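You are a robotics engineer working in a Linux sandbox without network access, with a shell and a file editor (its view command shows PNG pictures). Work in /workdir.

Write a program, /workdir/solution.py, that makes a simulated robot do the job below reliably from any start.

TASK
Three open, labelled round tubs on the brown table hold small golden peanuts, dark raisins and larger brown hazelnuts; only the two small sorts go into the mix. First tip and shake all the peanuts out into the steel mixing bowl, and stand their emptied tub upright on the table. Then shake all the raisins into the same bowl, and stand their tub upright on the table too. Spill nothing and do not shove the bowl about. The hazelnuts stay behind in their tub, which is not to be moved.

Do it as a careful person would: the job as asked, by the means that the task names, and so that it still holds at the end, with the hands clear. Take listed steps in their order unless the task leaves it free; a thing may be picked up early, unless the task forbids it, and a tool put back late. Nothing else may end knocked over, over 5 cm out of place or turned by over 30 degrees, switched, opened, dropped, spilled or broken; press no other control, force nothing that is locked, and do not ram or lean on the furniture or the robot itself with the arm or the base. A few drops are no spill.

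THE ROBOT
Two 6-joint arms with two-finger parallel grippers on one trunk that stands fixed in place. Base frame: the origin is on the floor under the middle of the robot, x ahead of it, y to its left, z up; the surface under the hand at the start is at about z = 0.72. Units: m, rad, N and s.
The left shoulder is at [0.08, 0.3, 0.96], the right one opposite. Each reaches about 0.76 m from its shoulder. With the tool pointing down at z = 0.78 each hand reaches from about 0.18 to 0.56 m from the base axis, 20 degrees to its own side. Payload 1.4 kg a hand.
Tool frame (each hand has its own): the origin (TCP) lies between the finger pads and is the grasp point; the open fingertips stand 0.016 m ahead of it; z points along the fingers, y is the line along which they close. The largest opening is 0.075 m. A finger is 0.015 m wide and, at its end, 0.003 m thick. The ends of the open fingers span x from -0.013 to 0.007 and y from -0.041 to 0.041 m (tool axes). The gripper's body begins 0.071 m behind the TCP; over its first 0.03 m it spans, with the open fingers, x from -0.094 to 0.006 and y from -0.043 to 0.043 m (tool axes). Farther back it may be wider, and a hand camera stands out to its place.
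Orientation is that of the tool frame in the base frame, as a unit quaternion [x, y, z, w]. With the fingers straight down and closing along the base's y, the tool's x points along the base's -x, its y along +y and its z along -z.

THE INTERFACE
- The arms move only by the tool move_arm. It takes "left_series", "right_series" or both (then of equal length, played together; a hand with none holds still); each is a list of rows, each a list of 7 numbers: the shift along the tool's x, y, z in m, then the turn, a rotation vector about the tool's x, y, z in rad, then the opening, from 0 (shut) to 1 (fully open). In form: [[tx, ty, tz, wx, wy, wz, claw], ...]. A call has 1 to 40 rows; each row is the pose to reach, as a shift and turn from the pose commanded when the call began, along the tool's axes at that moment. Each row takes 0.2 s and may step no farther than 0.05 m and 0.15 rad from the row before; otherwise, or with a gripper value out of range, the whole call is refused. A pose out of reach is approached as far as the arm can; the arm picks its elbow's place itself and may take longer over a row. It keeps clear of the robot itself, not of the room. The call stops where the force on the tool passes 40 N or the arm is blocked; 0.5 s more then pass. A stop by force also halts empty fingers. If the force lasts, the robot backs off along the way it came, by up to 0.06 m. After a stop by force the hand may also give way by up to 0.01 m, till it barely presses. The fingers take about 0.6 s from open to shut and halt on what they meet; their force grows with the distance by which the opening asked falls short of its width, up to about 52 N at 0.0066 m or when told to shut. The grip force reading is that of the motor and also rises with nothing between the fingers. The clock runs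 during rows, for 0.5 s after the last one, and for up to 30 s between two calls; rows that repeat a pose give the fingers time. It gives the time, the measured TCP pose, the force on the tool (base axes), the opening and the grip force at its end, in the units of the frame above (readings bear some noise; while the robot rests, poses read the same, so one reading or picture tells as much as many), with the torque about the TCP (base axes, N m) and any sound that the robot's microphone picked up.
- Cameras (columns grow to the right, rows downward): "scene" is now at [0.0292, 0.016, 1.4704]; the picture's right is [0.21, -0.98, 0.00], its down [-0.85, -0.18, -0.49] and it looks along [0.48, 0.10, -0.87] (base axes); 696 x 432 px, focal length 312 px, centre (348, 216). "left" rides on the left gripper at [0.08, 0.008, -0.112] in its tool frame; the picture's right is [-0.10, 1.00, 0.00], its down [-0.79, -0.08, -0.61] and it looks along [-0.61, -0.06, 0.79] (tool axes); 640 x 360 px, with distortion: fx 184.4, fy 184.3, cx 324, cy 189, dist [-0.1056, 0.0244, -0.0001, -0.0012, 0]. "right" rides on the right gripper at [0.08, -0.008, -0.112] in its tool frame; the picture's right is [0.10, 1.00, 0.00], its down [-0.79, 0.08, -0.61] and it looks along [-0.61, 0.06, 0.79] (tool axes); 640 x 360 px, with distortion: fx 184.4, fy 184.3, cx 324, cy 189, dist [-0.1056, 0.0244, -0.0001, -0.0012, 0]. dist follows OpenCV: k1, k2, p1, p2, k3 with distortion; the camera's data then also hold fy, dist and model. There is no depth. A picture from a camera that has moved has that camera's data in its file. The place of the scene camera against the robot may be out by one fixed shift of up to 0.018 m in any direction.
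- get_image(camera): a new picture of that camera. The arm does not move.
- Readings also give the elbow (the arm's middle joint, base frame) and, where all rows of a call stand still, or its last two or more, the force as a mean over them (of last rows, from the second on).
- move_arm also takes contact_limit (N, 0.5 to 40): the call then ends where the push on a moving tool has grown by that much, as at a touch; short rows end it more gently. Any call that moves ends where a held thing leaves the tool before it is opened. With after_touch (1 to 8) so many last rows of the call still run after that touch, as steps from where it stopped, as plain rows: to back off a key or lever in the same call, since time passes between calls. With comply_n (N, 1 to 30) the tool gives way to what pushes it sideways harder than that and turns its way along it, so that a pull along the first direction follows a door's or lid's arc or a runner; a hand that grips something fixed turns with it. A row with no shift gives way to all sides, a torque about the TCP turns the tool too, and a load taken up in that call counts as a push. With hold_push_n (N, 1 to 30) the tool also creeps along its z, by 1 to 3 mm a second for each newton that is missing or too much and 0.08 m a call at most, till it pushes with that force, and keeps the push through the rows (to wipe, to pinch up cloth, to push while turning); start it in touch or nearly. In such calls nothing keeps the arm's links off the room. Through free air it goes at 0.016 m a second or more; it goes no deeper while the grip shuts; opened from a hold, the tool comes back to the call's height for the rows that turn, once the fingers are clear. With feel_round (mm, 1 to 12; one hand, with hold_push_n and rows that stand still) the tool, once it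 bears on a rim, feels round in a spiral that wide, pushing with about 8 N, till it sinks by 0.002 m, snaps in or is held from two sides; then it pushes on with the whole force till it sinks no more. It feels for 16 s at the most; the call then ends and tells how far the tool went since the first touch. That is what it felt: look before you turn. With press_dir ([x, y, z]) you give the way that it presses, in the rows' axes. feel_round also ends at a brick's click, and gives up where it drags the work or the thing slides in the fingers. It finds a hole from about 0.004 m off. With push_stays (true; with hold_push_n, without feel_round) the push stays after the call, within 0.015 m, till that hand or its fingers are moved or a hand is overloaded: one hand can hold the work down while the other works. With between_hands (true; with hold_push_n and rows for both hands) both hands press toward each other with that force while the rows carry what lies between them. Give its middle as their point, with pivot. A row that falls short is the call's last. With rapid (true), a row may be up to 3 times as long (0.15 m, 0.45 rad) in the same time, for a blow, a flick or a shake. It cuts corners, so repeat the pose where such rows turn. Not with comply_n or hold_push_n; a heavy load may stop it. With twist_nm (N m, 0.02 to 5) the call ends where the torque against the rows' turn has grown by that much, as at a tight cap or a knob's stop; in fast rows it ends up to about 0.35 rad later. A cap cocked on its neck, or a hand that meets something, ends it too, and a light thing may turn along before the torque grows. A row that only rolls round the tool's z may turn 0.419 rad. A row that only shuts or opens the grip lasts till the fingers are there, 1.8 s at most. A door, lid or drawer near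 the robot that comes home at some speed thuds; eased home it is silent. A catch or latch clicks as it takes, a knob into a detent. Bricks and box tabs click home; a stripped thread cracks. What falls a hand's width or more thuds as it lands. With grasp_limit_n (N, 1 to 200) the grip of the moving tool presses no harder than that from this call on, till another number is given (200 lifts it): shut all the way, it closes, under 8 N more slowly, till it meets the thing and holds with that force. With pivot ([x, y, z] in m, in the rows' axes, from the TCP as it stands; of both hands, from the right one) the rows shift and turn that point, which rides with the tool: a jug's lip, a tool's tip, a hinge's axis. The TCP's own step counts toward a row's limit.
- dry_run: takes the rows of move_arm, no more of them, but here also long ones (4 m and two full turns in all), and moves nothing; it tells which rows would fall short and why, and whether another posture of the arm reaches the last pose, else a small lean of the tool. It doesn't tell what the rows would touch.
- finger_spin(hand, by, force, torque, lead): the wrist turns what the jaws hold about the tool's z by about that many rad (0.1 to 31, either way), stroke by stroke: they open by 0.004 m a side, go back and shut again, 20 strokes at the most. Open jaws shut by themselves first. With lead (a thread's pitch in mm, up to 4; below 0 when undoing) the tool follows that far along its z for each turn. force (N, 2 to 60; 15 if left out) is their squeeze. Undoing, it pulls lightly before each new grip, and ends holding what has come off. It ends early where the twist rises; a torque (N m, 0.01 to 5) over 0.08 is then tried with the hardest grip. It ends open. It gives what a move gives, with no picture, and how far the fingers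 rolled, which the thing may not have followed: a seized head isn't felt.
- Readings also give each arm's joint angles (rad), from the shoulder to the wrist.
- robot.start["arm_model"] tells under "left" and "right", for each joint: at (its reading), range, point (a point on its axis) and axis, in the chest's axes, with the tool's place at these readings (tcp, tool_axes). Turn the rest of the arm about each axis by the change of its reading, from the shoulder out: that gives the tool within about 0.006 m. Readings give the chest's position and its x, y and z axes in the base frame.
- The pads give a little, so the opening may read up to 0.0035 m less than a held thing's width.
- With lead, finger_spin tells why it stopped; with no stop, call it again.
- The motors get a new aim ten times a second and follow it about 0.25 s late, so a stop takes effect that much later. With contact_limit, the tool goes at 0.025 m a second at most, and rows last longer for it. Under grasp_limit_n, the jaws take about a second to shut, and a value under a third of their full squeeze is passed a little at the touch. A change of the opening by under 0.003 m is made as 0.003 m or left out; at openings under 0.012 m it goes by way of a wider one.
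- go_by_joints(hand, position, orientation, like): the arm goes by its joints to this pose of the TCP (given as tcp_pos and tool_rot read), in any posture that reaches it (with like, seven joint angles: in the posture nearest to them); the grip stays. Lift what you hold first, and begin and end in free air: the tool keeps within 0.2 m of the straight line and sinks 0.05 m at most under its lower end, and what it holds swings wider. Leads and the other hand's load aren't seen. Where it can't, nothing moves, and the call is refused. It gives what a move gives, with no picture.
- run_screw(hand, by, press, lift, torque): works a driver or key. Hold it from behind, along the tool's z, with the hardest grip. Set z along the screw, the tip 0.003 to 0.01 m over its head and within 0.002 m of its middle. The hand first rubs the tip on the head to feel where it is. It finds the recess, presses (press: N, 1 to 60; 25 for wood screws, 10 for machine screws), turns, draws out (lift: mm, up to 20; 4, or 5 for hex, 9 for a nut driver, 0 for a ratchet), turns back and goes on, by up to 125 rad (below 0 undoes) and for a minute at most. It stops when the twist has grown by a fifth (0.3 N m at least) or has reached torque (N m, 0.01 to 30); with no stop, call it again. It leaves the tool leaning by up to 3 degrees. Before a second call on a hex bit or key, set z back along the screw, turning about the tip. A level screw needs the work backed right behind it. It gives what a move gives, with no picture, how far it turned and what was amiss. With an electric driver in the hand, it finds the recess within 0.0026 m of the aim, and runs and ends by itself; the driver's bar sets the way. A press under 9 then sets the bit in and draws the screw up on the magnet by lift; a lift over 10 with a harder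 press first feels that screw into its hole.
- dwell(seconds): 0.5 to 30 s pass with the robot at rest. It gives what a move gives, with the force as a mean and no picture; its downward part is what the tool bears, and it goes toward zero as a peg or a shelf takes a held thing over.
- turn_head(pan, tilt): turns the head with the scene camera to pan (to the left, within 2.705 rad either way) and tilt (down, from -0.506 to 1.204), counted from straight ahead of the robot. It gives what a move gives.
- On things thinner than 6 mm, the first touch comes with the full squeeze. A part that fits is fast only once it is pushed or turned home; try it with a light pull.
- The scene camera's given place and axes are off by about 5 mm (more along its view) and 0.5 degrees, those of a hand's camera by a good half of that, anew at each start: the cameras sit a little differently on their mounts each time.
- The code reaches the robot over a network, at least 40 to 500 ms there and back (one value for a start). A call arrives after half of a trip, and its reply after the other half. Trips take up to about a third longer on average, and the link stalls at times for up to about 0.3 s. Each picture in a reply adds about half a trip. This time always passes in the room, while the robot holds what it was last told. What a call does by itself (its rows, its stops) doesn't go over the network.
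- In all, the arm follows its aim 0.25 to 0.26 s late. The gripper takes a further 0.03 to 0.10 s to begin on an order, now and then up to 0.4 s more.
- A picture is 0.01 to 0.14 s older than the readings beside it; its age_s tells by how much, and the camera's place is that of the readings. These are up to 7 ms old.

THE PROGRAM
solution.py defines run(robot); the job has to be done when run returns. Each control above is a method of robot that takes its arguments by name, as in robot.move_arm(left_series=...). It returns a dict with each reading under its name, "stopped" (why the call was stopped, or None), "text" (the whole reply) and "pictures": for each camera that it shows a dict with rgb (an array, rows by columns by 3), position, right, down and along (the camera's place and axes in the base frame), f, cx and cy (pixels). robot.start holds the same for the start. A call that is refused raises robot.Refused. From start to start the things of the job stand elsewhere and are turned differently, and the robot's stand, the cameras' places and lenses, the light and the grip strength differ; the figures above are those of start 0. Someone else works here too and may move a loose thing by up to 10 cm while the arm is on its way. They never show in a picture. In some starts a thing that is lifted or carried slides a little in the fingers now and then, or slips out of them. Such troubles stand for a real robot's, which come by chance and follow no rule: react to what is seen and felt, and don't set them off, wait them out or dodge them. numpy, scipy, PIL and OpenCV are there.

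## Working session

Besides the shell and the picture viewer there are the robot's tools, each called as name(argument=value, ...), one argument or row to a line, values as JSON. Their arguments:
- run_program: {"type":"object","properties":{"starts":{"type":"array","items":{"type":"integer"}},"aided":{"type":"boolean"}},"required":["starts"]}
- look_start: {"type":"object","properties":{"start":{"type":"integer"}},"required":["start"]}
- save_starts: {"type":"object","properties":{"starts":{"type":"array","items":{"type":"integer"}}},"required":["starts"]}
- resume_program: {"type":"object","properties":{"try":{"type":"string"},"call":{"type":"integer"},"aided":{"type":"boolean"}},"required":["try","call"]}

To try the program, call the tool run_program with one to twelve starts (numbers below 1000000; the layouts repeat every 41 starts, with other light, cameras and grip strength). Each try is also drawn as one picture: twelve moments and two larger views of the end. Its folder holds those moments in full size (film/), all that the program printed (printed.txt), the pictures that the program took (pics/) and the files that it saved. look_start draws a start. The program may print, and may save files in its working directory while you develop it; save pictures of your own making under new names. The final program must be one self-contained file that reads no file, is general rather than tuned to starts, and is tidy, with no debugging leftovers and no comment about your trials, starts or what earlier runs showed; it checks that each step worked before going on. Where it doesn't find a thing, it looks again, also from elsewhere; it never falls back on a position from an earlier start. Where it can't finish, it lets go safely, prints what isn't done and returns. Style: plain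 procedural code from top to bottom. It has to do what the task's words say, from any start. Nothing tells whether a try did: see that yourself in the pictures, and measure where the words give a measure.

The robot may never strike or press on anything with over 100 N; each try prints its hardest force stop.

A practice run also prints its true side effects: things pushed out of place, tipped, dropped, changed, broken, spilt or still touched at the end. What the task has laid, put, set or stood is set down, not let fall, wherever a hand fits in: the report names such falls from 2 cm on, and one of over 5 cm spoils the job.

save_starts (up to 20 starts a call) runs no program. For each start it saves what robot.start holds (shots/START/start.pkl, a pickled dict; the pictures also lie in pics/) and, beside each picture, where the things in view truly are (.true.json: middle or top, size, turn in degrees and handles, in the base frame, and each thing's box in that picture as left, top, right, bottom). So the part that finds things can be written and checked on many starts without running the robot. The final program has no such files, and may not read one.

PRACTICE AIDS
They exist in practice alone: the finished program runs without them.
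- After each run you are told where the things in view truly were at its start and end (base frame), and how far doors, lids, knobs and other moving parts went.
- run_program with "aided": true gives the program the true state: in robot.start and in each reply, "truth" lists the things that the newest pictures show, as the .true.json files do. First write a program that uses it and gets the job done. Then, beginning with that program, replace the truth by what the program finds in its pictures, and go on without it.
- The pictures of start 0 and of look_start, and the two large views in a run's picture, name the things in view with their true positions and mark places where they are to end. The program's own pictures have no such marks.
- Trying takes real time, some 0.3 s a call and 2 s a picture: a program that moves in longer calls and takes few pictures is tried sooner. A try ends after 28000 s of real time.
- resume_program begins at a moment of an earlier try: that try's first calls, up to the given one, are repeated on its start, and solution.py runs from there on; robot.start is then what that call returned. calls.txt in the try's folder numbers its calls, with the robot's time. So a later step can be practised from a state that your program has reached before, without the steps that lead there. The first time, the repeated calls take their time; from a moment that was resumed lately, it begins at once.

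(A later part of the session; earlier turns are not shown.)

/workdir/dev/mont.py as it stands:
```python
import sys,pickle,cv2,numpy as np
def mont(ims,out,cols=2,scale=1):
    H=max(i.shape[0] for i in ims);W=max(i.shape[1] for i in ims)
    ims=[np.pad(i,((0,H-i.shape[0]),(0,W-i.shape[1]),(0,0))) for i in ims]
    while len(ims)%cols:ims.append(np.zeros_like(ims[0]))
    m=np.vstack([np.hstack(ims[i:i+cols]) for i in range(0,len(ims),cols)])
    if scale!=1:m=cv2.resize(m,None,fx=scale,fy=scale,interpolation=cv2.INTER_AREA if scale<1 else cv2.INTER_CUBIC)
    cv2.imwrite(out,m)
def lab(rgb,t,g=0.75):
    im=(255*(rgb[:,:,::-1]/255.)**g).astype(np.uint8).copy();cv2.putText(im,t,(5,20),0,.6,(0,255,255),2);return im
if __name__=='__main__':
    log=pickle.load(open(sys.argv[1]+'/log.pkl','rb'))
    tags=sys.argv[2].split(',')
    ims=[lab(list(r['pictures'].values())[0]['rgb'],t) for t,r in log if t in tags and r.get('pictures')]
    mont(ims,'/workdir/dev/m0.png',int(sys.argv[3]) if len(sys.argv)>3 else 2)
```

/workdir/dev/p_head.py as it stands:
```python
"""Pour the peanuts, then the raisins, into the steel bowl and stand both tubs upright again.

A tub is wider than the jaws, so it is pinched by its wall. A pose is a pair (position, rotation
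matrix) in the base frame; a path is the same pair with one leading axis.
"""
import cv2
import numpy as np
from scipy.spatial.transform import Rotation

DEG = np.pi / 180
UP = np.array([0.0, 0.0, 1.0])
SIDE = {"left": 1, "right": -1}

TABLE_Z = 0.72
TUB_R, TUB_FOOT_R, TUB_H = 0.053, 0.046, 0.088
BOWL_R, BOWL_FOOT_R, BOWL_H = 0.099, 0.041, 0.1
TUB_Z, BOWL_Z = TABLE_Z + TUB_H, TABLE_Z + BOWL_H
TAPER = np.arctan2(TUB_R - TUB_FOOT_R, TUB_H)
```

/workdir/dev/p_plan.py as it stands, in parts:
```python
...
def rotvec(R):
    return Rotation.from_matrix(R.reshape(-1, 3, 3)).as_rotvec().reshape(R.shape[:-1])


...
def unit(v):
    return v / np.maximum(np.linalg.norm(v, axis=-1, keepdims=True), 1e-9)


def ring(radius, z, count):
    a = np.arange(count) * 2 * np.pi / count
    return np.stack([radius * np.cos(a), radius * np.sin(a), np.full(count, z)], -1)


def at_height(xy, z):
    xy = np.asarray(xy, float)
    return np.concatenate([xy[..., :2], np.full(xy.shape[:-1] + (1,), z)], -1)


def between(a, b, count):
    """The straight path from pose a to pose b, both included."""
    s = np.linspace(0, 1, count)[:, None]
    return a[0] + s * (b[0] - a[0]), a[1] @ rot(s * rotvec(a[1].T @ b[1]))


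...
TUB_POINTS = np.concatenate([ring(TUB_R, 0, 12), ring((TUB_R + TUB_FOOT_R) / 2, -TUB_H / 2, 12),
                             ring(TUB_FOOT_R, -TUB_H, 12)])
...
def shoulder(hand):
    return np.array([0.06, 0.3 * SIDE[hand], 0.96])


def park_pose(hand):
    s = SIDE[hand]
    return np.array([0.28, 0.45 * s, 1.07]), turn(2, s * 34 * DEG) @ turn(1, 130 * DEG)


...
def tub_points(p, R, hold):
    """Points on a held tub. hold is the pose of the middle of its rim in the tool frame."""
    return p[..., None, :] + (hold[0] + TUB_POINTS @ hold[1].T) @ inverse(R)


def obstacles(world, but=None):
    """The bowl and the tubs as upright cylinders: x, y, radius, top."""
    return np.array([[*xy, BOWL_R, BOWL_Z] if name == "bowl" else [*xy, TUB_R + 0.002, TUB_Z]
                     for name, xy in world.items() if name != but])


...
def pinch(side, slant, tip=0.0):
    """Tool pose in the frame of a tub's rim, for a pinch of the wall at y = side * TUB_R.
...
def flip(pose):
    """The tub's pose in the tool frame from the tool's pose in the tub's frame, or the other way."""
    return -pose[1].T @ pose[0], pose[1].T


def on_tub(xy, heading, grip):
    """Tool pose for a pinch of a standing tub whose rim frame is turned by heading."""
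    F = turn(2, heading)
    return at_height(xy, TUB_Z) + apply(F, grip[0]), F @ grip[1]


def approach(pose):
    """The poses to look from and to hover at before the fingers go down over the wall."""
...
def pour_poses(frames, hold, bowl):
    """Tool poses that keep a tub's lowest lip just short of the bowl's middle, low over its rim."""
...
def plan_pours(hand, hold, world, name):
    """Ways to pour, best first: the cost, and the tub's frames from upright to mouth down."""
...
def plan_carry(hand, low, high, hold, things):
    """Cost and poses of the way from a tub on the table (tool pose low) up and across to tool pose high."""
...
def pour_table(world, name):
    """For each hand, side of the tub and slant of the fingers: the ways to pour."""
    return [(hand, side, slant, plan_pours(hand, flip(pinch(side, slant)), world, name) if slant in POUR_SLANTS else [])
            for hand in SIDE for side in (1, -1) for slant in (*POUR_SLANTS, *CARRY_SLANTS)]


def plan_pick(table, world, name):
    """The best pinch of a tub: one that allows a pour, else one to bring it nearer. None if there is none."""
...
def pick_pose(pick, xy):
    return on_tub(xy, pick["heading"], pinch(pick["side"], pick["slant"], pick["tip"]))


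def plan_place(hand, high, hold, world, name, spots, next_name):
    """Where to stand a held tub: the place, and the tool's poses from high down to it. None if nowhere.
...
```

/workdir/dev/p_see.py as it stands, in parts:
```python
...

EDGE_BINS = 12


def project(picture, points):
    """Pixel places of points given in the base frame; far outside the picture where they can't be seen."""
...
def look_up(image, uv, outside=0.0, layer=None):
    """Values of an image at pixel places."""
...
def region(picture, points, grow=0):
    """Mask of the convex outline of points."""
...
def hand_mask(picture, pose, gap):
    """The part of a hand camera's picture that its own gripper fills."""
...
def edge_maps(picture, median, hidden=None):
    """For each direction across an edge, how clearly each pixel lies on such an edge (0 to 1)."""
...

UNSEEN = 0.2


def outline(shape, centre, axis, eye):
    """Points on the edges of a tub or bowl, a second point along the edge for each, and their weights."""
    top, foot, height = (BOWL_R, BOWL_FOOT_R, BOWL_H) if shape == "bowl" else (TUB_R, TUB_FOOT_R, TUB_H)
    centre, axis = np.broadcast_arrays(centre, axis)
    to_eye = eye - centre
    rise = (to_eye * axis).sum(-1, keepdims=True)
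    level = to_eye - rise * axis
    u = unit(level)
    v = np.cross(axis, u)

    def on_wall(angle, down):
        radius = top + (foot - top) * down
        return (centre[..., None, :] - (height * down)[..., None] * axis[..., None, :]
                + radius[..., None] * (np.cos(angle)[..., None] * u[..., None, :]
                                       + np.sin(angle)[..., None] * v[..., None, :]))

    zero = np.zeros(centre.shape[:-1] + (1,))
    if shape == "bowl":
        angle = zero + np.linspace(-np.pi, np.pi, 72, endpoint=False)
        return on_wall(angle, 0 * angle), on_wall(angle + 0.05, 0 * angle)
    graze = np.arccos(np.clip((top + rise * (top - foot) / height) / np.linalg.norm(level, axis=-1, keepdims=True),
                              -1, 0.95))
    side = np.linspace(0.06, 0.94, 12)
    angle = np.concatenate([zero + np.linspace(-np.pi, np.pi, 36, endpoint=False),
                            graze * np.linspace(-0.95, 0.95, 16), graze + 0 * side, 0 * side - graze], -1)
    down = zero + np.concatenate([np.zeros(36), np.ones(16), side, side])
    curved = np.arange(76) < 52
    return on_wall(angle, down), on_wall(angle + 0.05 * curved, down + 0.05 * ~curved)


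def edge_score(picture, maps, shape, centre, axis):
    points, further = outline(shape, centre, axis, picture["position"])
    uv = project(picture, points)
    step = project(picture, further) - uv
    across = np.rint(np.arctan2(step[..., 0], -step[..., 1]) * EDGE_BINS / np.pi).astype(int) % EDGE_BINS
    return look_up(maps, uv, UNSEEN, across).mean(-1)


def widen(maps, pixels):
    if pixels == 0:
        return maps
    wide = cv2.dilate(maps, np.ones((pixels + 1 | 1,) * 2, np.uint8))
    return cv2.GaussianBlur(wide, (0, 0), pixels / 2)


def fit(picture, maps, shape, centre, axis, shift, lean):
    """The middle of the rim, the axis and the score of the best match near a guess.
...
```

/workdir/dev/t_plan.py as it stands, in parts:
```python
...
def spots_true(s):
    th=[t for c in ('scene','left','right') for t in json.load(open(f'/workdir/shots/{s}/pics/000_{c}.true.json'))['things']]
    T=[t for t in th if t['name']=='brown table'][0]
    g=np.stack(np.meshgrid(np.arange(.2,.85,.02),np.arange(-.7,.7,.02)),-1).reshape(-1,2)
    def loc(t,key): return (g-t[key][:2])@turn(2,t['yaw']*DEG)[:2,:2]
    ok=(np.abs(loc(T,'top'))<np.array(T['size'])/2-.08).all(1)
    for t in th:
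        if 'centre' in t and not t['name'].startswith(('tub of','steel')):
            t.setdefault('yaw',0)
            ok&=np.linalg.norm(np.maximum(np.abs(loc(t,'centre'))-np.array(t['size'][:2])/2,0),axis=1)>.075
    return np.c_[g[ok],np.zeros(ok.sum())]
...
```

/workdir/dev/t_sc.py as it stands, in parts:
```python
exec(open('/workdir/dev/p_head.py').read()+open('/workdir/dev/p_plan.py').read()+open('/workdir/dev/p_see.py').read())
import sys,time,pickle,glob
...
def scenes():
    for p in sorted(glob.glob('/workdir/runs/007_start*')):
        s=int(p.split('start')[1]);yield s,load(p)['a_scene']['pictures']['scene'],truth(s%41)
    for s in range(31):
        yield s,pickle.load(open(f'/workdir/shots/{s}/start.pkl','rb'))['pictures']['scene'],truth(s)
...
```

```bash
cd /workdir && sed -i "s/if 'centre' in t and not/if 'centre' in t and 'size' in t and not/" dev/t_plan.py && (python3 dev/t_plan.py 0 $(seq -s, 0 15) > /tmp/a.txt & python3 dev/t_plan.py 0 $(seq -s, 16 30) > /tmp/b.txt; wait; cat /tmp/a.txt /tmp/b.txt)
```

```text
 0 | pea 1.5 l+1 sl54 tip0 cl44 rm0.58 tilt126 pl3.5 [-0.01 -0.01] | rai 3.0 l+1 sl54 tip30 cl40 rm0.09 tilt126 pl1.1 [-0.34 -0.27] 5s
 1 | pea 1.5 l-1 sl54 tip0 cl112 rm0.58 tilt126 pl2.6 [-0.    0.01] | rai 2.1 l-1 sl54 tip0 cl29 rm0.20 tilt126 pl0.6 [-0.03 -0.08] 5s
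 2 | pea 1.5 l+1 sl54 tip0 cl87 rm0.77 tilt126 pl1.9 [-0.01 -0.  ] | rai 1.5 l-1 sl54 tip0 cl61 rm0.44 tilt126 pl0.5 [-0.02 -0.01] 6s
 3 | pea 1.5 r+1 sl54 tip0 cl37 rm0.80 tilt126 pl3.2 [-0.01 -0.02] | rai 2.8 l-1 sl54 tip24 cl30 rm0.06 tilt126 pl0.6 [-0.07  0.05] 5s
 4 | pea 1.5 l+1 sl54 tip0 cl76 rm0.41 tilt126 pl2.4 [-0.02 -0.01] | rai 2.0 l-1 sl54 tip16 cl60 rm0.15 tilt126 pl0.7 [-0.05 -0.01] 5s
 5 | pea 2.7 l+1 sl54 tip24 cl44 rm0.06 tilt126 pl2.6 [-0.13 -0.05] | rai 2.0 l-1 sl54 tip16 cl51 rm0.16 tilt126 pl0.9 [-0.2   0.26] 5s
 6 | pea 1.5 l+1 sl54 tip0 cl47 rm0.74 tilt126 pl1.9 [-0.01 -0.01] | rai 1.6 l-1 sl54 tip0 cl57 rm0.60 tilt126 pl0.6 [ 0.03 -0.04] 5s
 7 | pea 1.5 l-1 sl54 tip0 cl46 rm0.50 tilt126 pl2.4 [-0.01  0.01] | rai 1.9 l-1 sl54 tip0 cl24 rm0.35 tilt126 pl0.7 [-0.13  0.24] 5s
 8 | pea 3.8 r-1 sl54 tip36 cl47 rm0.04 tilt126 pl2.2 [-0.11 -0.06] | rai 1.6 l+1 sl54 tip0 cl36 rm0.29 tilt126 pl0.5 [-0.01  0.02] 5s
 9 | pea 1.5 l-1 sl54 tip0 cl75 rm1.08 tilt126 pl2.1 [-0.01 -0.01] | rai 1.7 l-1 sl54 tip0 cl38 rm0.24 tilt126 pl0.8 [-0.01 -0.02] 5s
10 | pea 1.5 l+1 sl54 tip0 cl83 rm0.84 tilt126 pl2.1 [-0.    0.01] | rai 1.7 l-1 sl54 tip8 cl54 rm0.23 tilt126 pl0.5 [-0.03  0.01] 5s
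11 | pea 1.6 r-1 sl54 tip0 cl43 rm0.73 tilt126 pl2.2 [ 0.   -0.01] | rai 1.7 l-1 sl54 tip8 cl41 rm0.22 tilt126 pl0.7 [-0.08  0.01] 4s
12 | pea 4.5 l+1 sl54 tip42 cl41 rm0.02 tilt126 pl4.1 [-0.11  0.05] | rai 3.5 l+1 sl54 tip24 cl17 rm0.12 tilt126 pl0.9 [-0.33 -0.13] 4s
13 | pea 1.7 l+1 sl54 tip0 cl38 rm0.26 tilt126 pl2.3 [-0.08 -0.03] | rai 1.8 l-1 sl54 tip8 cl40 rm0.36 tilt126 pl0.9 [-0.14  0.34] 5s
14 | pea 1.6 l+1 sl54 tip0 cl66 rm0.31 tilt126 pl4.4 [-0.07 -0.02] | rai 4.0 l+1 sl54 tip36 cl42 rm0.02 tilt126 pl0.6 [-0.11  0.03] 5s
15 | pea 1.5 r-1 sl54 tip0 cl46 rm0.96 tilt126 pl2.0 [-0.04 -0.09] | rai 1.5 l+1 sl54 tip0 cl39 rm0.43 tilt126 pl0.5 [0.01 0.02] 5s
16 | pea 1.9 r-1 sl54 tip8 cl29 rm0.25 tilt126 pl2.0 [ 0.03 -0.02] | rai 1.5 r-1 sl54 tip0 cl90 rm1.03 tilt126 pl0.5 [-0.02 -0.02] 6s
17 | pea 1.4 l-1 sl54 tip0 cl76 rm0.75 tilt126 pl1.9 [-0.01 -0.  ] | rai 1.5 l-1 sl54 tip0 cl45 rm0.44 tilt126 pl0.4 [-0.01 -0.  ] 5s
18 | pea 1.4 r+1 sl54 tip0 cl84 rm0.70 tilt126 pl2.3 [ 0.   -0.03] | rai 1.9 r+1 sl54 tip16 cl62 rm0.20 tilt126 pl0.6 [-0.06  0.01] 7s
19 | pea 1.9 l-1 sl54 tip16 cl123 rm0.18 tilt126 pl3.1 [-0.04  0.05] | rai 2.6 l+1 sl54 tip24 cl43 rm0.11 tilt126 pl1.0 [-0.14  0.34] 5s
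20 | pea 1.5 l-1 sl54 tip0 cl131 rm0.66 tilt126 pl2.1 [-0.  0.] | rai 1.6 l-1 sl54 tip0 cl41 rm0.31 tilt126 pl0.5 [-0.01 -0.03] 4s
21 | pea 1.5 l+1 sl54 tip0 cl40 rm0.32 tilt126 pl2.2 [-0.02 -0.  ] | rai 1.7 l-1 sl54 tip0 cl37 rm0.33 tilt126 pl0.8 [-0.15  0.27] 5s
22 | pea 2.7 l-1 sl54 tip8 cl27 rm0.07 tilt126 pl3.1 [-0.08 -0.04] | rai 2.5 l-1 sl54 tip8 cl24 rm0.22 tilt126 pl0.8 [-0.15  0.27] 4s
23 | pea 1.7 l+1 sl54 tip8 cl107 rm0.19 tilt126 pl2.0 [-0.05  0.03] | rai 1.6 l-1 sl54 tip8 cl50 rm0.40 tilt126 pl0.6 [-0.07 -0.01] 5s
24 | pea 4.2 l-1 sl54 tip36 cl22 rm0.02 tilt126 pl3.0 [-0.26  0.32] | rai 2.1 l-1 sl54 tip16 cl60 rm0.13 tilt126 pl0.6 [-0.05  0.01] 4s
25 | pea 1.5 r+1 sl54 tip0 cl39 rm0.65 tilt126 pl2.5 [-0.01 -0.03] | rai 1.9 l+1 sl54 tip16 cl35 rm0.21 tilt126 pl0.6 [-0.07 -0.02] 5s
26 | pea 7.0 l+1 sl54 tip30 cl31 rm0.03 RELOC pl2.1 [-0.15  0.11] | pea 1.5 r-1 sl54 tip0 cl35 rm0.57 tilt126 pl7.1 [-0.08  0.02] | rai 6.6 l+1 sl54 tip8 cl13 rm0.17 RELOC pl2.3 [-0.38  0.06] | rai 1.4 r-1 sl54 tip0 cl38 rm0.68 tilt126 pl0.3 [-0.02  0.  ] 14s
27 | pea 1.5 l-1 sl54 tip0 cl121 rm0.42 tilt126 pl2.1 [-0.01  0.01] | rai 1.7 l-1 sl54 tip0 cl42 rm0.25 tilt126 pl0.5 [-0.03 -0.05] 4s
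28 | pea 2.0 l-1 sl54 tip16 cl104 rm0.18 tilt126 pl2.2 [-0.04  0.06] | rai 1.6 l-1 sl54 tip8 cl36 rm0.41 tilt126 pl0.8 [-0.15  0.27] 4s
29 | pea 1.5 l+1 sl54 tip0 cl107 rm0.84 tilt126 pl1.9 [0.   0.01] | rai 1.5 l+1 sl54 tip0 cl36 rm0.55 tilt126 pl0.5 [ 0.   -0.06] 5s
30 | pea 1.5 r+1 sl54 tip0 cl36 rm0.85 tilt126 pl2.9 [-0.04 -0.04] | rai 2.5 l-1 sl54 tip24 cl39 rm0.10 tilt126 pl0.6 [-0.06  0.06] 5s
```

```bash
cd /workdir && python3 - <<'E'
s=open('dev/p_see.py').read()
s=s.replace("EDGE_BINS = 12\n","EDGE_BINS = 12\nUNSEEN = 0.2\n").replace("UNSEEN = 0.2\n\n\ndef outline","def outline")
s+='''

def search(picture, maps, shape, count):
    """The best matches of a standing tub or bowl anywhere in reach: (score, x and y), best first."""
    z = BOWL_Z if shape == "bowl" else TUB_Z
    grid = np.stack(np.meshgrid(np.arange(0.1, 0.95, 0.008), np.arange(-0.75, 0.75, 0.008), indexing="ij"), -1)
    scores = edge_score(picture, widen(maps, 2), shape, at_height(grid, z), UP).astype(np.float32)
    tops = np.argwhere(scores == cv2.dilate(scores, np.ones((9, 9), np.uint8)))
    steps = np.stack(np.meshgrid(*[np.linspace(-0.012, 0.012, 13)] * 2, np.linspace(-0.02, 0.02, 5)), -1).reshape(-1, 3)
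    sharp, matches = widen(maps, 1), []
    for top in tops[np.argsort(-scores[tuple(tops.T)])[:count]]:
        centre = at_height(grid[tuple(top)], z)
        ray = picture["position"] - centre
        fine = edge_score(picture, sharp, shape, centre + steps * [1, 1, 0] + steps[:, 2:] * ray / ray[2], UP)
        matches.append((fine.max(), centre[:2] + steps[fine.argmax(), :2]))
    return sorted(matches, key=lambda match: -match[0])


def contents(picture, rgb, xy):
    """What a tub standing at xy holds: peanuts, hazelnuts or "dull" (raisins or nothing). None if it is no tub."""
    centre = at_height(xy, TUB_Z)
    body = region(picture, centre + TUB_POINTS * [0.9, 0.9, 1])
    mouth = region(picture, centre + ring(0.045, 0, 12))
    around = region(picture, centre + TUB_POINTS, 4) & ~region(picture, centre + TUB_POINTS, 1)
    heap = region(picture, centre + np.concatenate([ring(0.04, -0.083, 12), ring(0.042, -0.06, 12)]))
    if min(heap.sum(), mouth.sum(), around.sum(), (body & ~heap).sum()) < 20:
        return None
    blue, warmth = rgb[..., 2] + 1, rgb[..., 0] - rgb[..., 2]
    wall = np.median(blue[body])
    if (wall < 1.6 * np.percentile(blue[around], 30) or np.median((warmth / blue)[body & ~heap]) > 0.35
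            or np.percentile(blue[mouth], 20) > 1.7 * np.percentile(blue[body], 15)):
        return None
    r, g, b = rgb[heap & (warmth >= np.percentile(warmth[heap], 70))].mean(0)
    if r - b < 0.3 * wall:
        return "dull"
    return "peanuts" if g - b > 0.488 * (r - b) else "hazelnuts"


def find_things(picture):
    """What one picture shows on the table: a list of (kind, score, x and y)."""
    maps = edge_maps(picture, 3)
    score, bowl = search(picture, maps, "bowl", 5)[0]
    found = [("bowl", score, bowl)] if score > 0.63 else []
    grey = picture["rgb"][region(picture, at_height(bowl, BOWL_Z) + ring(0.07, 0, 16))] + 1.0
    rgb = picture["rgb"] / (np.median(grey / grey.mean(1, keepdims=True), 0) if found else 1.0)
    for score, xy in search(picture, maps, "tub", 20):
        if all(np.linalg.norm(xy - other) > (0.13 if kind == "bowl" else 0.09) for kind, _, other in found):
            kind = contents(picture, rgb, xy)
            if kind and score > (0.6 if kind == "dull" else 0.54):
                found.append((kind, score, xy))
    return found


def bare_spots(picture, world, name):
    """Places where the table is seen to be free for the tub called name: x, y and a cost for each."""
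    step = 0.005
    grid = np.stack(np.meshgrid(np.arange(0.05, 1.0, step), np.arange(-0.85, 0.85, step), indexing="ij"), -1)
    uv = project(picture, at_height(grid, TABLE_Z))
    colour = np.log(look_up(cv2.medianBlur(picture["rgb"], 5), uv, 255.0) + 8)
    covered = {other: look_up(region(picture, at_height(xy, 0) + (
        np.concatenate([ring(BOWL_R, BOWL_Z, 16), ring(BOWL_FOOT_R, TABLE_Z, 16)]) if other == "bowl"
        else TUB_POINTS + UP * TUB_Z), 3), uv) > 0 for other, xy in world.items()}
    known = np.any(list(covered.values()), 0)
    near = np.any([np.linalg.norm(grid - xy, axis=-1) < 0.13 for xy in world.values()], 0)
    off = colour - np.median(colour[near & ~known], 0)
    bare = (np.abs(off.mean(-1)) < 0.35) & (np.abs(off[..., 0] - off[..., 2]) < 0.3)
    bare |= covered[name] & (np.linalg.norm(grid - world[name], axis=-1) < 0.085)

    def share(mask, radius):
        disc = cv2.getStructuringElement(cv2.MORPH_ELLIPSE, (2 * round(radius / step) + 1,) * 2).astype(np.float32)
        return cv2.filter2D(mask.astype(np.float32), -1, disc / disc.sum(), borderType=cv2.BORDER_CONSTANT)

    doubt = 1 - share(bare, 0.075)
    cost = 25 * doubt + 2 * (1 - share(bare | known, 0.13))
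    doubt[np.linalg.norm(grid - world[name], axis=-1) < 0.012] = 0
    spots = np.concatenate([grid, np.minimum(cost, 3)[..., None]], -1)[::3, ::3]
    return spots[doubt[::3, ::3] < 0.08]
'''
open('dev/p_see.py','w').write(s)
E
cat > dev/t_sc4.py <<'E'
exec(open('/workdir/dev/t_sc.py').read().split("def peaks")[0])
from mont import mont,lab
ims=[]
for s,pic,w in scenes():
    if len(sys.argv)>1 and str(s) not in sys.argv[1].split(','):continue
    f=find_things(pic)
    o=[];world={}
    for k,sc,xy in f:
        t=[n for n in w if np.linalg.norm(w[n]-xy)<.04]
        k='raisins' if k=='dull' else k;world[k]=xy
        if not t or t[0]!=k:o.append(f'WRONG {k} {sc:.2f} {xy} {t}')
    if len(f)!=4 or o:print(s,[k for k,_,_ in f],o)
    if len(sys.argv)>1:
        sp=bare_spots(pic,world,'peanuts');im=lab(pic['rgb'],s)
        for u,c in zip(project(pic,at_height(sp[:,:2],TABLE_Z)),sp[:,2]):cv2.circle(im,tuple(u.round().astype(int)),1,(0,int(255-min(c,2)*127),int(min(c,2)*127)),-1)
        ims.append(im[60:400])
if ims:mont(ims,'/workdir/dev/m0.png',2)
E
python3 dev/t_sc4.py & python3 dev/t_sc4.py 41,57,67,65,46,53,60,45; wait
```

```text
53 ['bowl', 'dull', 'peanuts', 'hazelnuts', 'hazelnuts'] ['WRONG hazelnuts 0.57 [ 0.45  -0.538] []']
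55 ['bowl', 'dull', 'peanuts', 'hazelnuts', 'hazelnuts'] ['WRONG hazelnuts 0.55 [ 0.272 -0.064] []']
12 ['bowl', 'dull', 'peanuts', 'hazelnuts', 'hazelnuts'] ['WRONG hazelnuts 0.54 [ 0.228 -0.082] []']
14 ['bowl', 'peanuts', 'dull', 'hazelnuts', 'hazelnuts'] ['WRONG hazelnuts 0.55 [ 0.26  -0.068] []']
16 ['bowl', 'hazelnuts', 'dull'] []Traceback (most recent call last):
  File "/workdir/dev/t_sc4.py", line 14, in <module>
    sp=bare_spots(pic,world,'peanuts');im=lab(pic['rgb'],s)
                                          ~~~^^^^^^^^^^^^^^
  File "/workdir/dev/mont.py", line 10, in lab
    im=(255*(rgb[:,:,::-1]/255.)**g).astype(np.uint8).copy();cv2.putText(im,t,(5,20),0,.6,(0,255,255),2);return im
                                                             ~~~~~~~~~~~^^^^^^^^^^^^^^^^^^^^^^^^^^^^^^^^
cv2.error: OpenCV(4.12.0) :-1: error: (-5:Bad argument) in function 'putText'
> Overload resolution failed:
>  - Can't convert object to 'str' for 'text'
>  - Can't convert object to 'str' for 'text'
```

View /workdir/dev/m0.png

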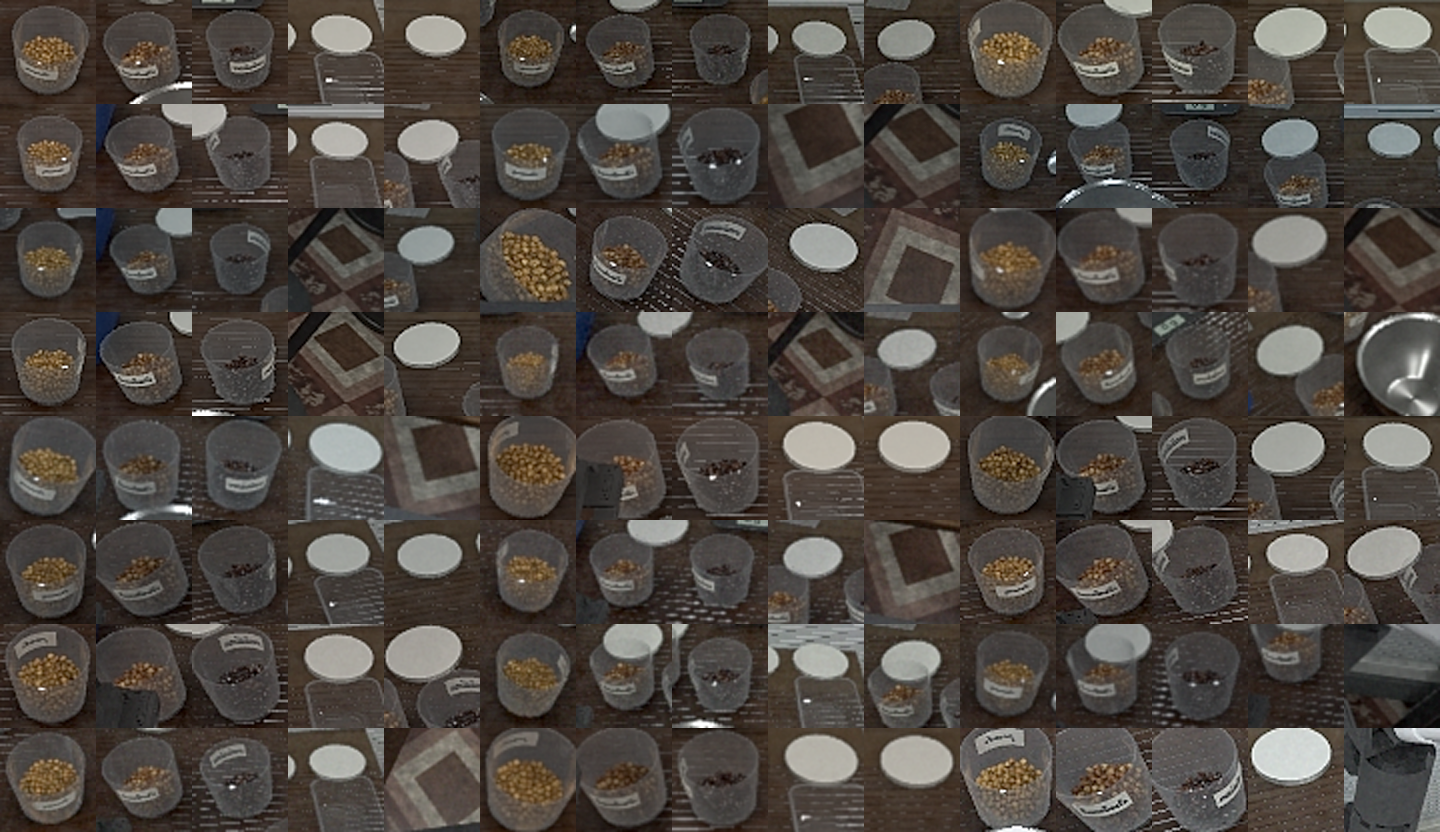

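```bash
cd /workdir && sed -i 's/cv2.putText(im,t,/cv2.putText(im,str(t),/' dev/mont.py && sed -i 's/\[body \& ~heap\]) > 0.35/[body \& ~heap]) > 0.22/' dev/p_see.py && (python3 dev/t_sc4.py & python3 dev/t_sc4.py 41,57,67,65,46,53,60,45; wait)
```

```text
55 ['bowl', 'dull', 'peanuts', 'hazelnuts', 'hazelnuts'] ['WRONG hazelnuts 0.55 [ 0.272 -0.064] []']
16 ['bowl', 'hazelnuts', 'dull'] []
```

View /workdir/dev/m0.png

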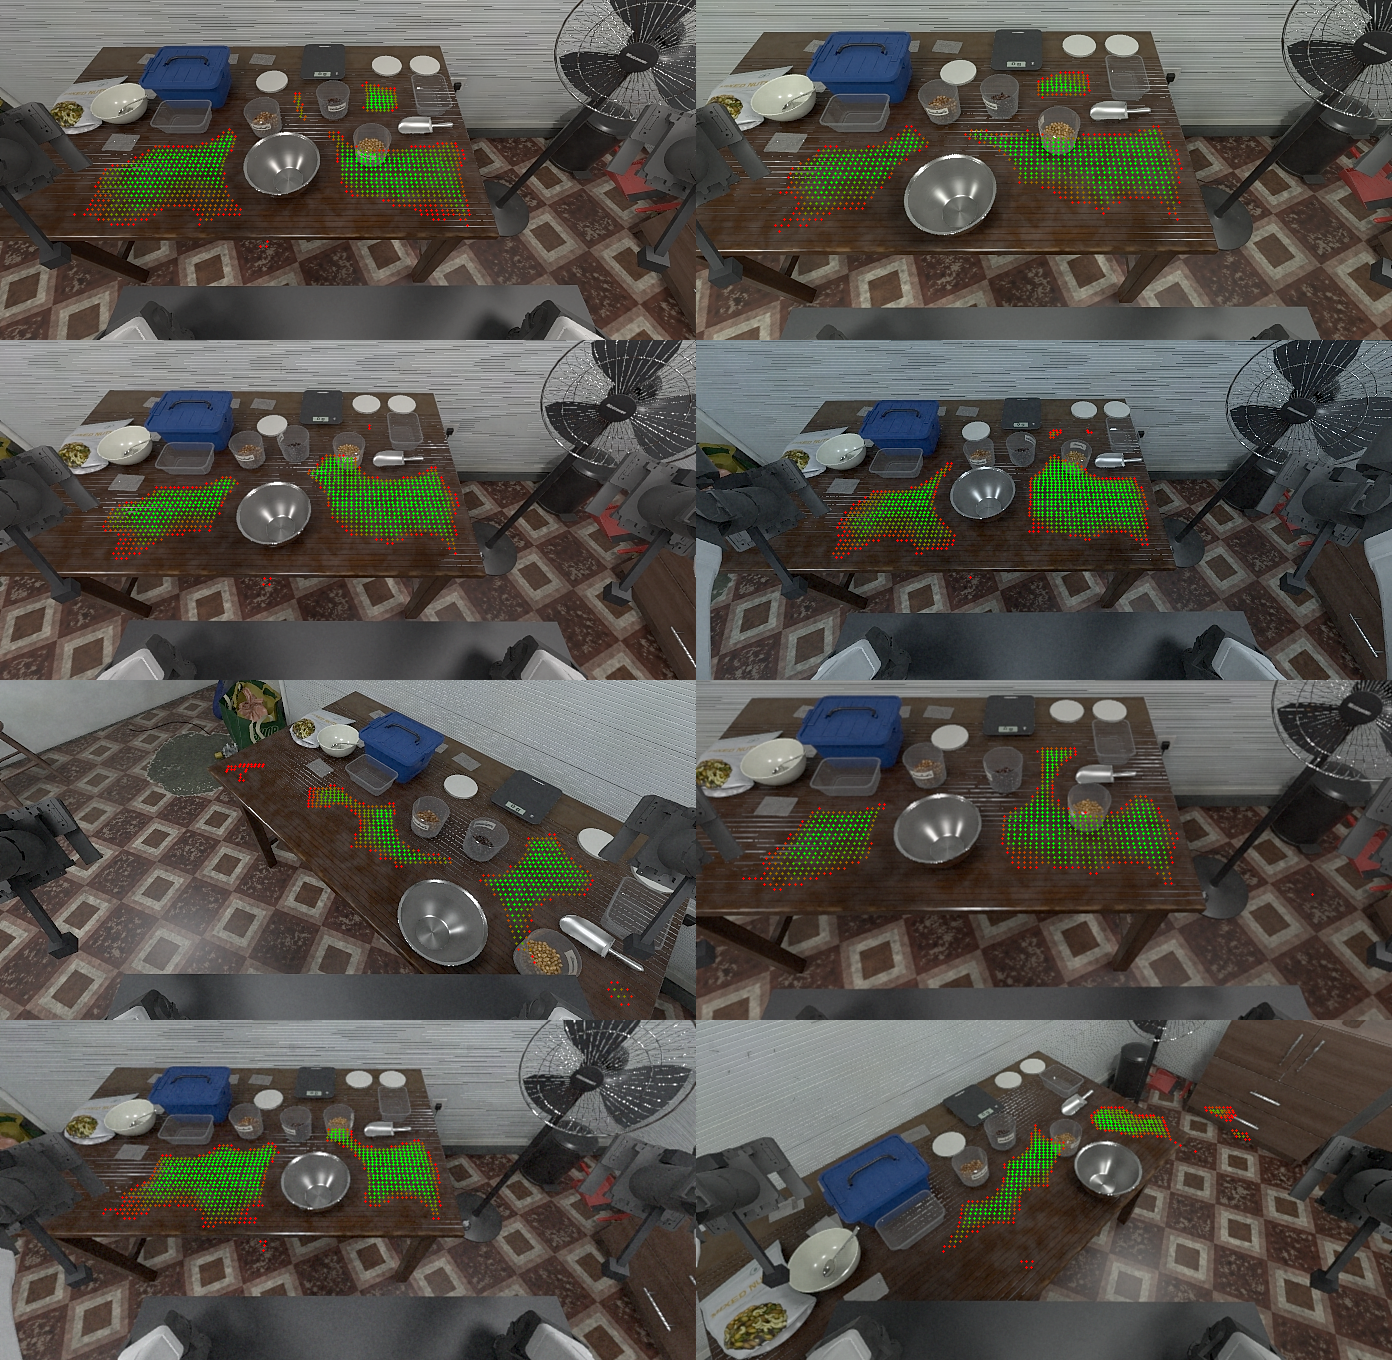

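```bash
cd /workdir && python3 - <<'E'
s=open('dev/p_see.py').read()
a=s.index("    doubt = 1 - share(bare, 0.075)")
s=s[:a]+'''    _, parts = cv2.connectedComponents((share(bare | known, 0.075) > 0.92).astype(np.uint8))
    joined = np.isin(parts, parts[known]) & (parts > 0)
    doubt, far_doubt = 1 - share(bare, 0.075), 1 - share(bare | known, 0.13)
    free = (joined & (doubt < 0.08) & (far_doubt < 0.3)) | (np.linalg.norm(grid - world[name], axis=-1) < 0.012)
    spots = np.concatenate([grid, np.minimum(25 * doubt + 2 * far_doubt, 2.5)[..., None]], -1)
    return spots[::3, ::3][free[::3, ::3]]
'''
open('dev/p_see.py','w').write(s)
E
cat > dev/p_do.py <<'E'


# ---------------------------------------------------------------- moving

FULL_GAP, PINCH_GAP = 0.075, 0.064


class NotDone(Exception):
    """The job can't be carried on."""


def pose_of(bot, hand):
    reading = bot["reading"]
    return np.array(reading[hand + "_tcp_pos"]), Rotation.from_quat(reading[hand + "_tool_rot"]).as_matrix()


def play(bot, hand, poses, gaps=None, **options):
    """Send one row a pose; False if the arm was stopped. Rows count from the tool as read, which takes up its sag."""
    gaps = [bot["gap"][hand]] * len(poses) if gaps is None else gaps
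    origin = pose_of(bot, hand)
    for i in range(0, len(poses), 40):
        rows = [[*origin[1].T @ (p - origin[0]), *rotvec(origin[1].T @ R), gap / FULL_GAP]
                for (p, R), gap in zip(poses[i:i + 40], gaps[i:i + 40])]
        bot["reading"] = bot["robot"].move_arm(**{hand + "_series": np.array(rows).tolist()}, **options)
        last = i + len(rows) - 1
        bot["gap"][hand], origin = gaps[last], poses[last]
        note(bot, "move", hand=hand, goal=origin)  #DBG
        if bot["reading"]["stopped"]:
            return False
    return True


def glide(bot, hand, poses, step=0.02, swing=0.08):
    """Go straight from pose to pose, by at most step (m) and swing (rad) a row."""
    rows = []
    for a, b in zip([pose_of(bot, hand), *poses], poses):
        count = max(np.linalg.norm(b[0] - a[0]) / step, np.linalg.norm(rotvec(a[1].T @ b[1])) / swing)
        rows += list(zip(*between(a, b, int(count) + 2)))[1:]
    return play(bot, hand, rows)


def settle(bot, hand, pose, within=0.003):
    """Ask again for a pose that the soft joints have missed."""
    for _ in range(2):
        if np.linalg.norm(pose_of(bot, hand)[0] - pose[0]) > within:
            glide(bot, hand, [pose], 0.01)


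def swing_to(bot, hand, pose):
    """Go by the joints to a pose high over the table."""
    try:
        bot["reading"] = bot["robot"].go_by_joints(hand=hand, position=pose[0].tolist(),
                                                   orientation=Rotation.from_matrix(pose[1]).as_quat().tolist())
        note(bot, "joints", hand=hand, goal=pose)  #DBG
        return not bot["reading"]["stopped"]
    except bot["robot"].Refused:
        print("REFUSED joints")  #DBG
        return glide(bot, hand, [pose], 0.03, 0.12)


def park(bot, hand):
    """Lift the hand clear of the table and take it out of the scene camera's view."""
    p, R = pose_of(bot, hand)
    if np.linalg.norm(p - park_pose(hand)[0]) > 0.05:
        if p[2] < 0.96:
            inward = unit((shoulder(hand) - p) * [1, 1, 0]) * (np.linalg.norm(shoulder(hand) - p) > 0.55)
            glide(bot, hand, [(at_height(p + 0.04 * inward, 0.98), R)], 0.03)
        swing_to(bot, hand, park_pose(hand))


def set_gap(bot, hand, gap):
    """Open or close the fingers slowly."""
    now = max(bot["gap"][hand], 0.01)
    gaps = np.linspace(now, gap, max(int(abs(gap - now) / 0.004), 1) + 1)[1:]
    return play(bot, hand, [pose_of(bot, hand)] * len(gaps), gaps)


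def holds_wall(bot, hand):
    return 0.0015 < bot["reading"][hand + "_finger_gap"] < 0.02


# ---------------------------------------------------------------- looking


def snap(bot, camera, tag=""):
    reply = bot["robot"].get_image(camera=camera)
    note(bot, tag, reply=reply, camera=camera)  #DBG
    return reply["pictures"][camera]


def survey(bot):
    """Park the hands and find the bowl and the tubs. Returns their places and the picture."""
    for hand in SIDE:
        park(bot, hand)
    bot["reading"] = bot["robot"].turn_head(pan=0.0, tilt=0.95)
    picture = snap(bot, "scene", "survey")
    found = find_things(picture)
    world = {}
    if "emptied" in bot:
        dull = [f for f in found if f[0] == "dull"]
        if dull:
            mine = min(dull, key=lambda f: np.linalg.norm(f[2] - bot["emptied"]))
            world["peanuts"] = mine[2]
            found = [f for f in found if f is not mine]
    for kind, _, xy in found:
        world.setdefault("raisins" if kind == "dull" else kind, xy)
    return world, picture


def see_tub(bot, hand, centre, axis, shift, lean, tag):
    picture = snap(bot, hand, tag)
    maps = edge_maps(picture, 5, hand_mask(picture, pose_of(bot, hand), bot["reading"][hand + "_finger_gap"]))
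    seen = fit(picture, maps, "tub", centre, axis, shift, lean)
    bot["log"][-1].update(guess=(centre, axis, shift, lean), seen=seen)  #DBG
    return seen


def see_hold(bot, hand, hold, tag):
    """The pose of the held tub in the tool frame."""
    p, R = pose_of(bot, hand)
    centre, axis, score = see_tub(bot, hand, p + R @ hold[0], R @ hold[1][:, 2], 0.007, 6 * DEG, tag)
    z = R.T @ axis
    x = unit(np.cross([0, 1, 0], z))
    return R.T @ (centre - p), np.stack([x, np.cross(z, x), z], -1)


# ---------------------------------------------------------------- the steps of the job


def take(bot, world, name):
    """Pinch a tub's wall and lift it off the table. Returns the hand and its hold, or None."""
    table = pour_table(world, name)
    pick = plan_pick(table, world, name)
    if not pick:
        raise NotDone(f"no hand reaches the tub of {name}")
    hand = pick["hand"]
    print(name, hand, pick["side"], *(f"{k} {pick[k] / DEG:.0f}" for k in ("slant", "tip", "heading")), f"{pick['cost']:.1f}")  #DBG
    look, _ = approach(pick_pose(pick, world[name]))
    swing_to(bot, hand, (look[0] + UP * 0.08 + 0.03 * unit(shoulder(hand) - look[0]), look[1]))
    bot["gap"][hand] = PINCH_GAP
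    glide(bot, hand, [look])
    snap(bot, "scene", "look")  #DBG
    centre, axis, score = see_tub(bot, hand, at_height(world[name], TUB_Z), UP, 0.014, 3 * DEG, "look")
    if score < 0.3:
        return None
    for stage in ("hover", "in"):
        p, R = pick_pose(pick, centre[:2])
        pose = p + UP * np.clip(centre[2] - TUB_Z, -0.012, 0.012), R
        goal = approach(pose)[1] if stage == "hover" else pose
        glide(bot, hand, [goal], 0.015)
        settle(bot, hand, goal)
        centre, axis, score = see_tub(bot, hand, centre, UP, 0.006, 3 * DEG, stage)
    world[name] = centre[:2]
    set_gap(bot, hand, 0.014)
    play(bot, hand, [pose_of(bot, hand)], [0.0], grasp_limit_n=5)
    play(bot, hand, [pose_of(bot, hand)] * 2, [0.0] * 2, grasp_limit_n=200)
    snap(bot, hand, "shut")  #DBG
    p, R = pose_of(bot, hand)
    glide(bot, hand, [(p + UP * 0.025 + 0.01 * unit(shoulder(hand) - p), R)], 0.008)
    if not holds_wall(bot, hand):
        set_gap(bot, hand, PINCH_GAP)
        return None
    return hand, see_hold(bot, hand, flip(pinch(pick["side"], pick["slant"])), "lift")


def pour(bot, hand, hold, world, name):
    """Tip and shake the held tub out over the bowl. Returns the hold, or None if it allows no pour."""
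    things = obstacles(world, name)
    options = []
    for cost, frames in plan_pours(hand, hold, world, name):
        p, R, _ = pour_poses(frames, hold, world["bowl"])
        carry_cost, poses = plan_carry(hand, pose_of(bot, hand), (p[0], R[0]), hold, things)
        options.append((cost + 0.5 * carry_cost, frames, poses))
    cost, frames, poses = min(options, key=lambda option: option[0], default=(np.inf, None, None))
    if not np.isfinite(cost):
        return None
    glide(bot, hand, poses[:2], 0.015)
    settle(bot, hand, poses[1], 0.006)
    glide(bot, hand, poses[2:])
    hold = see_hold(bot, hand, hold, "over")
    snap(bot, "scene", "over")  #DBG
    path = list(zip(*pour_poses(frames, hold, world["bowl"])[:2]))
    half = np.argmax(frames[:, 2, 2] < np.cos(58 * DEG))
    glide(bot, hand, path[:half:2])
    hold = see_hold(bot, hand, hold, "half")
    snap(bot, "scene", "half")  #DBG
    path = list(zip(*pour_poses(frames, hold, world["bowl"])[:2]))
    glide(bot, hand, path[half:])
    snap(bot, hand, "tipped")  #DBG
    p, R = path[-1]
    settle(bot, hand, path[-1], 0.006)
    p, R = pose_of(bot, hand)
    play(bot, hand, [(p - frames[-1, :, 2] * 0.022 * (i % 2), R) for i in range(1, 15)])
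    hold = see_hold(bot, hand, hold, "shaken")
    snap(bot, "scene", "shaken")  #DBG
    path = list(zip(*pour_poses(frames, hold, world["bowl"])[:2]))
    glide(bot, hand, path[::-3], 0.03, 0.12)
    return see_hold(bot, hand, hold, "back")


def put_down(bot, hand, hold, world, name, spots, next_name):
    """Stand the held tub on the table and draw the hand away."""
    p, R = pose_of(bot, hand)
    low = tub_points(p, R, hold)[:, 2].min()
    high = (p, R) if low > BOWL_Z else (p + UP * (CARRY_Z - TUB_H - low) + 0.04 * unit(shoulder(hand) - p), R)
    place = plan_place(hand, high, hold, world, name, spots, next_name)
    if not place:
        raise NotDone(f"no free place for the tub of {name}")
    print("  place", place["xy"].round(2), f"{place['cost']:.1f}")  #DBG
    glide(bot, hand, [high, place["poses"][0]])
    glide(bot, hand, place["poses"][1:])
    hold = see_hold(bot, hand, hold, "down")
    p, R = on_tub(place["xy"], place["heading"], flip(hold))
    settle(bot, hand, (p + UP * 0.02, R))
    glide(bot, hand, [(p - UP * 0.005, R)], 0.005)
    snap(bot, hand, "set")  #DBG
    set_gap(bot, hand, PINCH_GAP)
    snap(bot, hand, "open")  #DBG
    look, hover = approach((p, R))
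    glide(bot, hand, [hover, look], 0.015)
    see_tub(bot, hand, at_height(place["xy"], TUB_Z), UP, 0.01, 3 * DEG, "left")
    return place["xy"]


def run(robot):
    bot = {"robot": robot, "reading": robot.start, "gap": {hand: FULL_GAP for hand in SIDE}}
    bot["log"] = []  #DBG
    try:
        for name, next_name in (("peanuts", "raisins"), ("raisins", None)):
            for attempt in range(4):
                world, picture = survey(bot)
                if name not in world or "bowl" not in world:
                    raise NotDone(f"the tub of {name} or the bowl was not found")
                spots = bare_spots(picture, world, name)
                taken = take(bot, world, name)
                if not taken:
                    print("  not taken")  #DBG
                    continue
                hand, hold = taken
                poured = pour(bot, hand, hold, world, name)
                xy = put_down(bot, hand, poured or hold, world, name, spots, next_name if poured else name)
                if poured:
                    bot["emptied"] = xy
                    break
        survey(bot)
    except NotDone as why:
        print("Not done:", why)
    finally:  #DBG
        dump(bot)  #DBG
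E
cat > dev/p_dbg.py <<'E'


def note(bot, tag, reply=None, **more):
    r = bot["reading"]
    entry = {"tag": tag, "reading": {k: v for k, v in r.items() if k not in ("pictures", "arm_model")}, **more}
    if reply:
        entry.update(picture=reply["pictures"][more["camera"]], truth=reply.get("truth"))
    elif r.get("stopped"):
        print("  STOPPED", r["t"], str(r["stopped"])[:120])
    bot["log"].append(entry)


def dump(bot):
    import pickle
    pickle.dump(bot["log"], open("log.pkl", "wb"))
E
cat > dev/build.py <<'E'
import sys,re
s=''.join(open(f'/workdir/dev/p_{n}.py').read() for n in ('head','plan','see','do'))
if 'final' in sys.argv:
    s=''.join(l for l in s.splitlines(True) if not l.rstrip().endswith('#DBG'))
else:
    s+=open('/workdir/dev/p_dbg.py').read()
open('/workdir/solution.py','w').write(s)
E
python3 dev/build.py && python3 -c "import solution" && wc solution.py
```

```text
  844  5311 39362 solution.py
```

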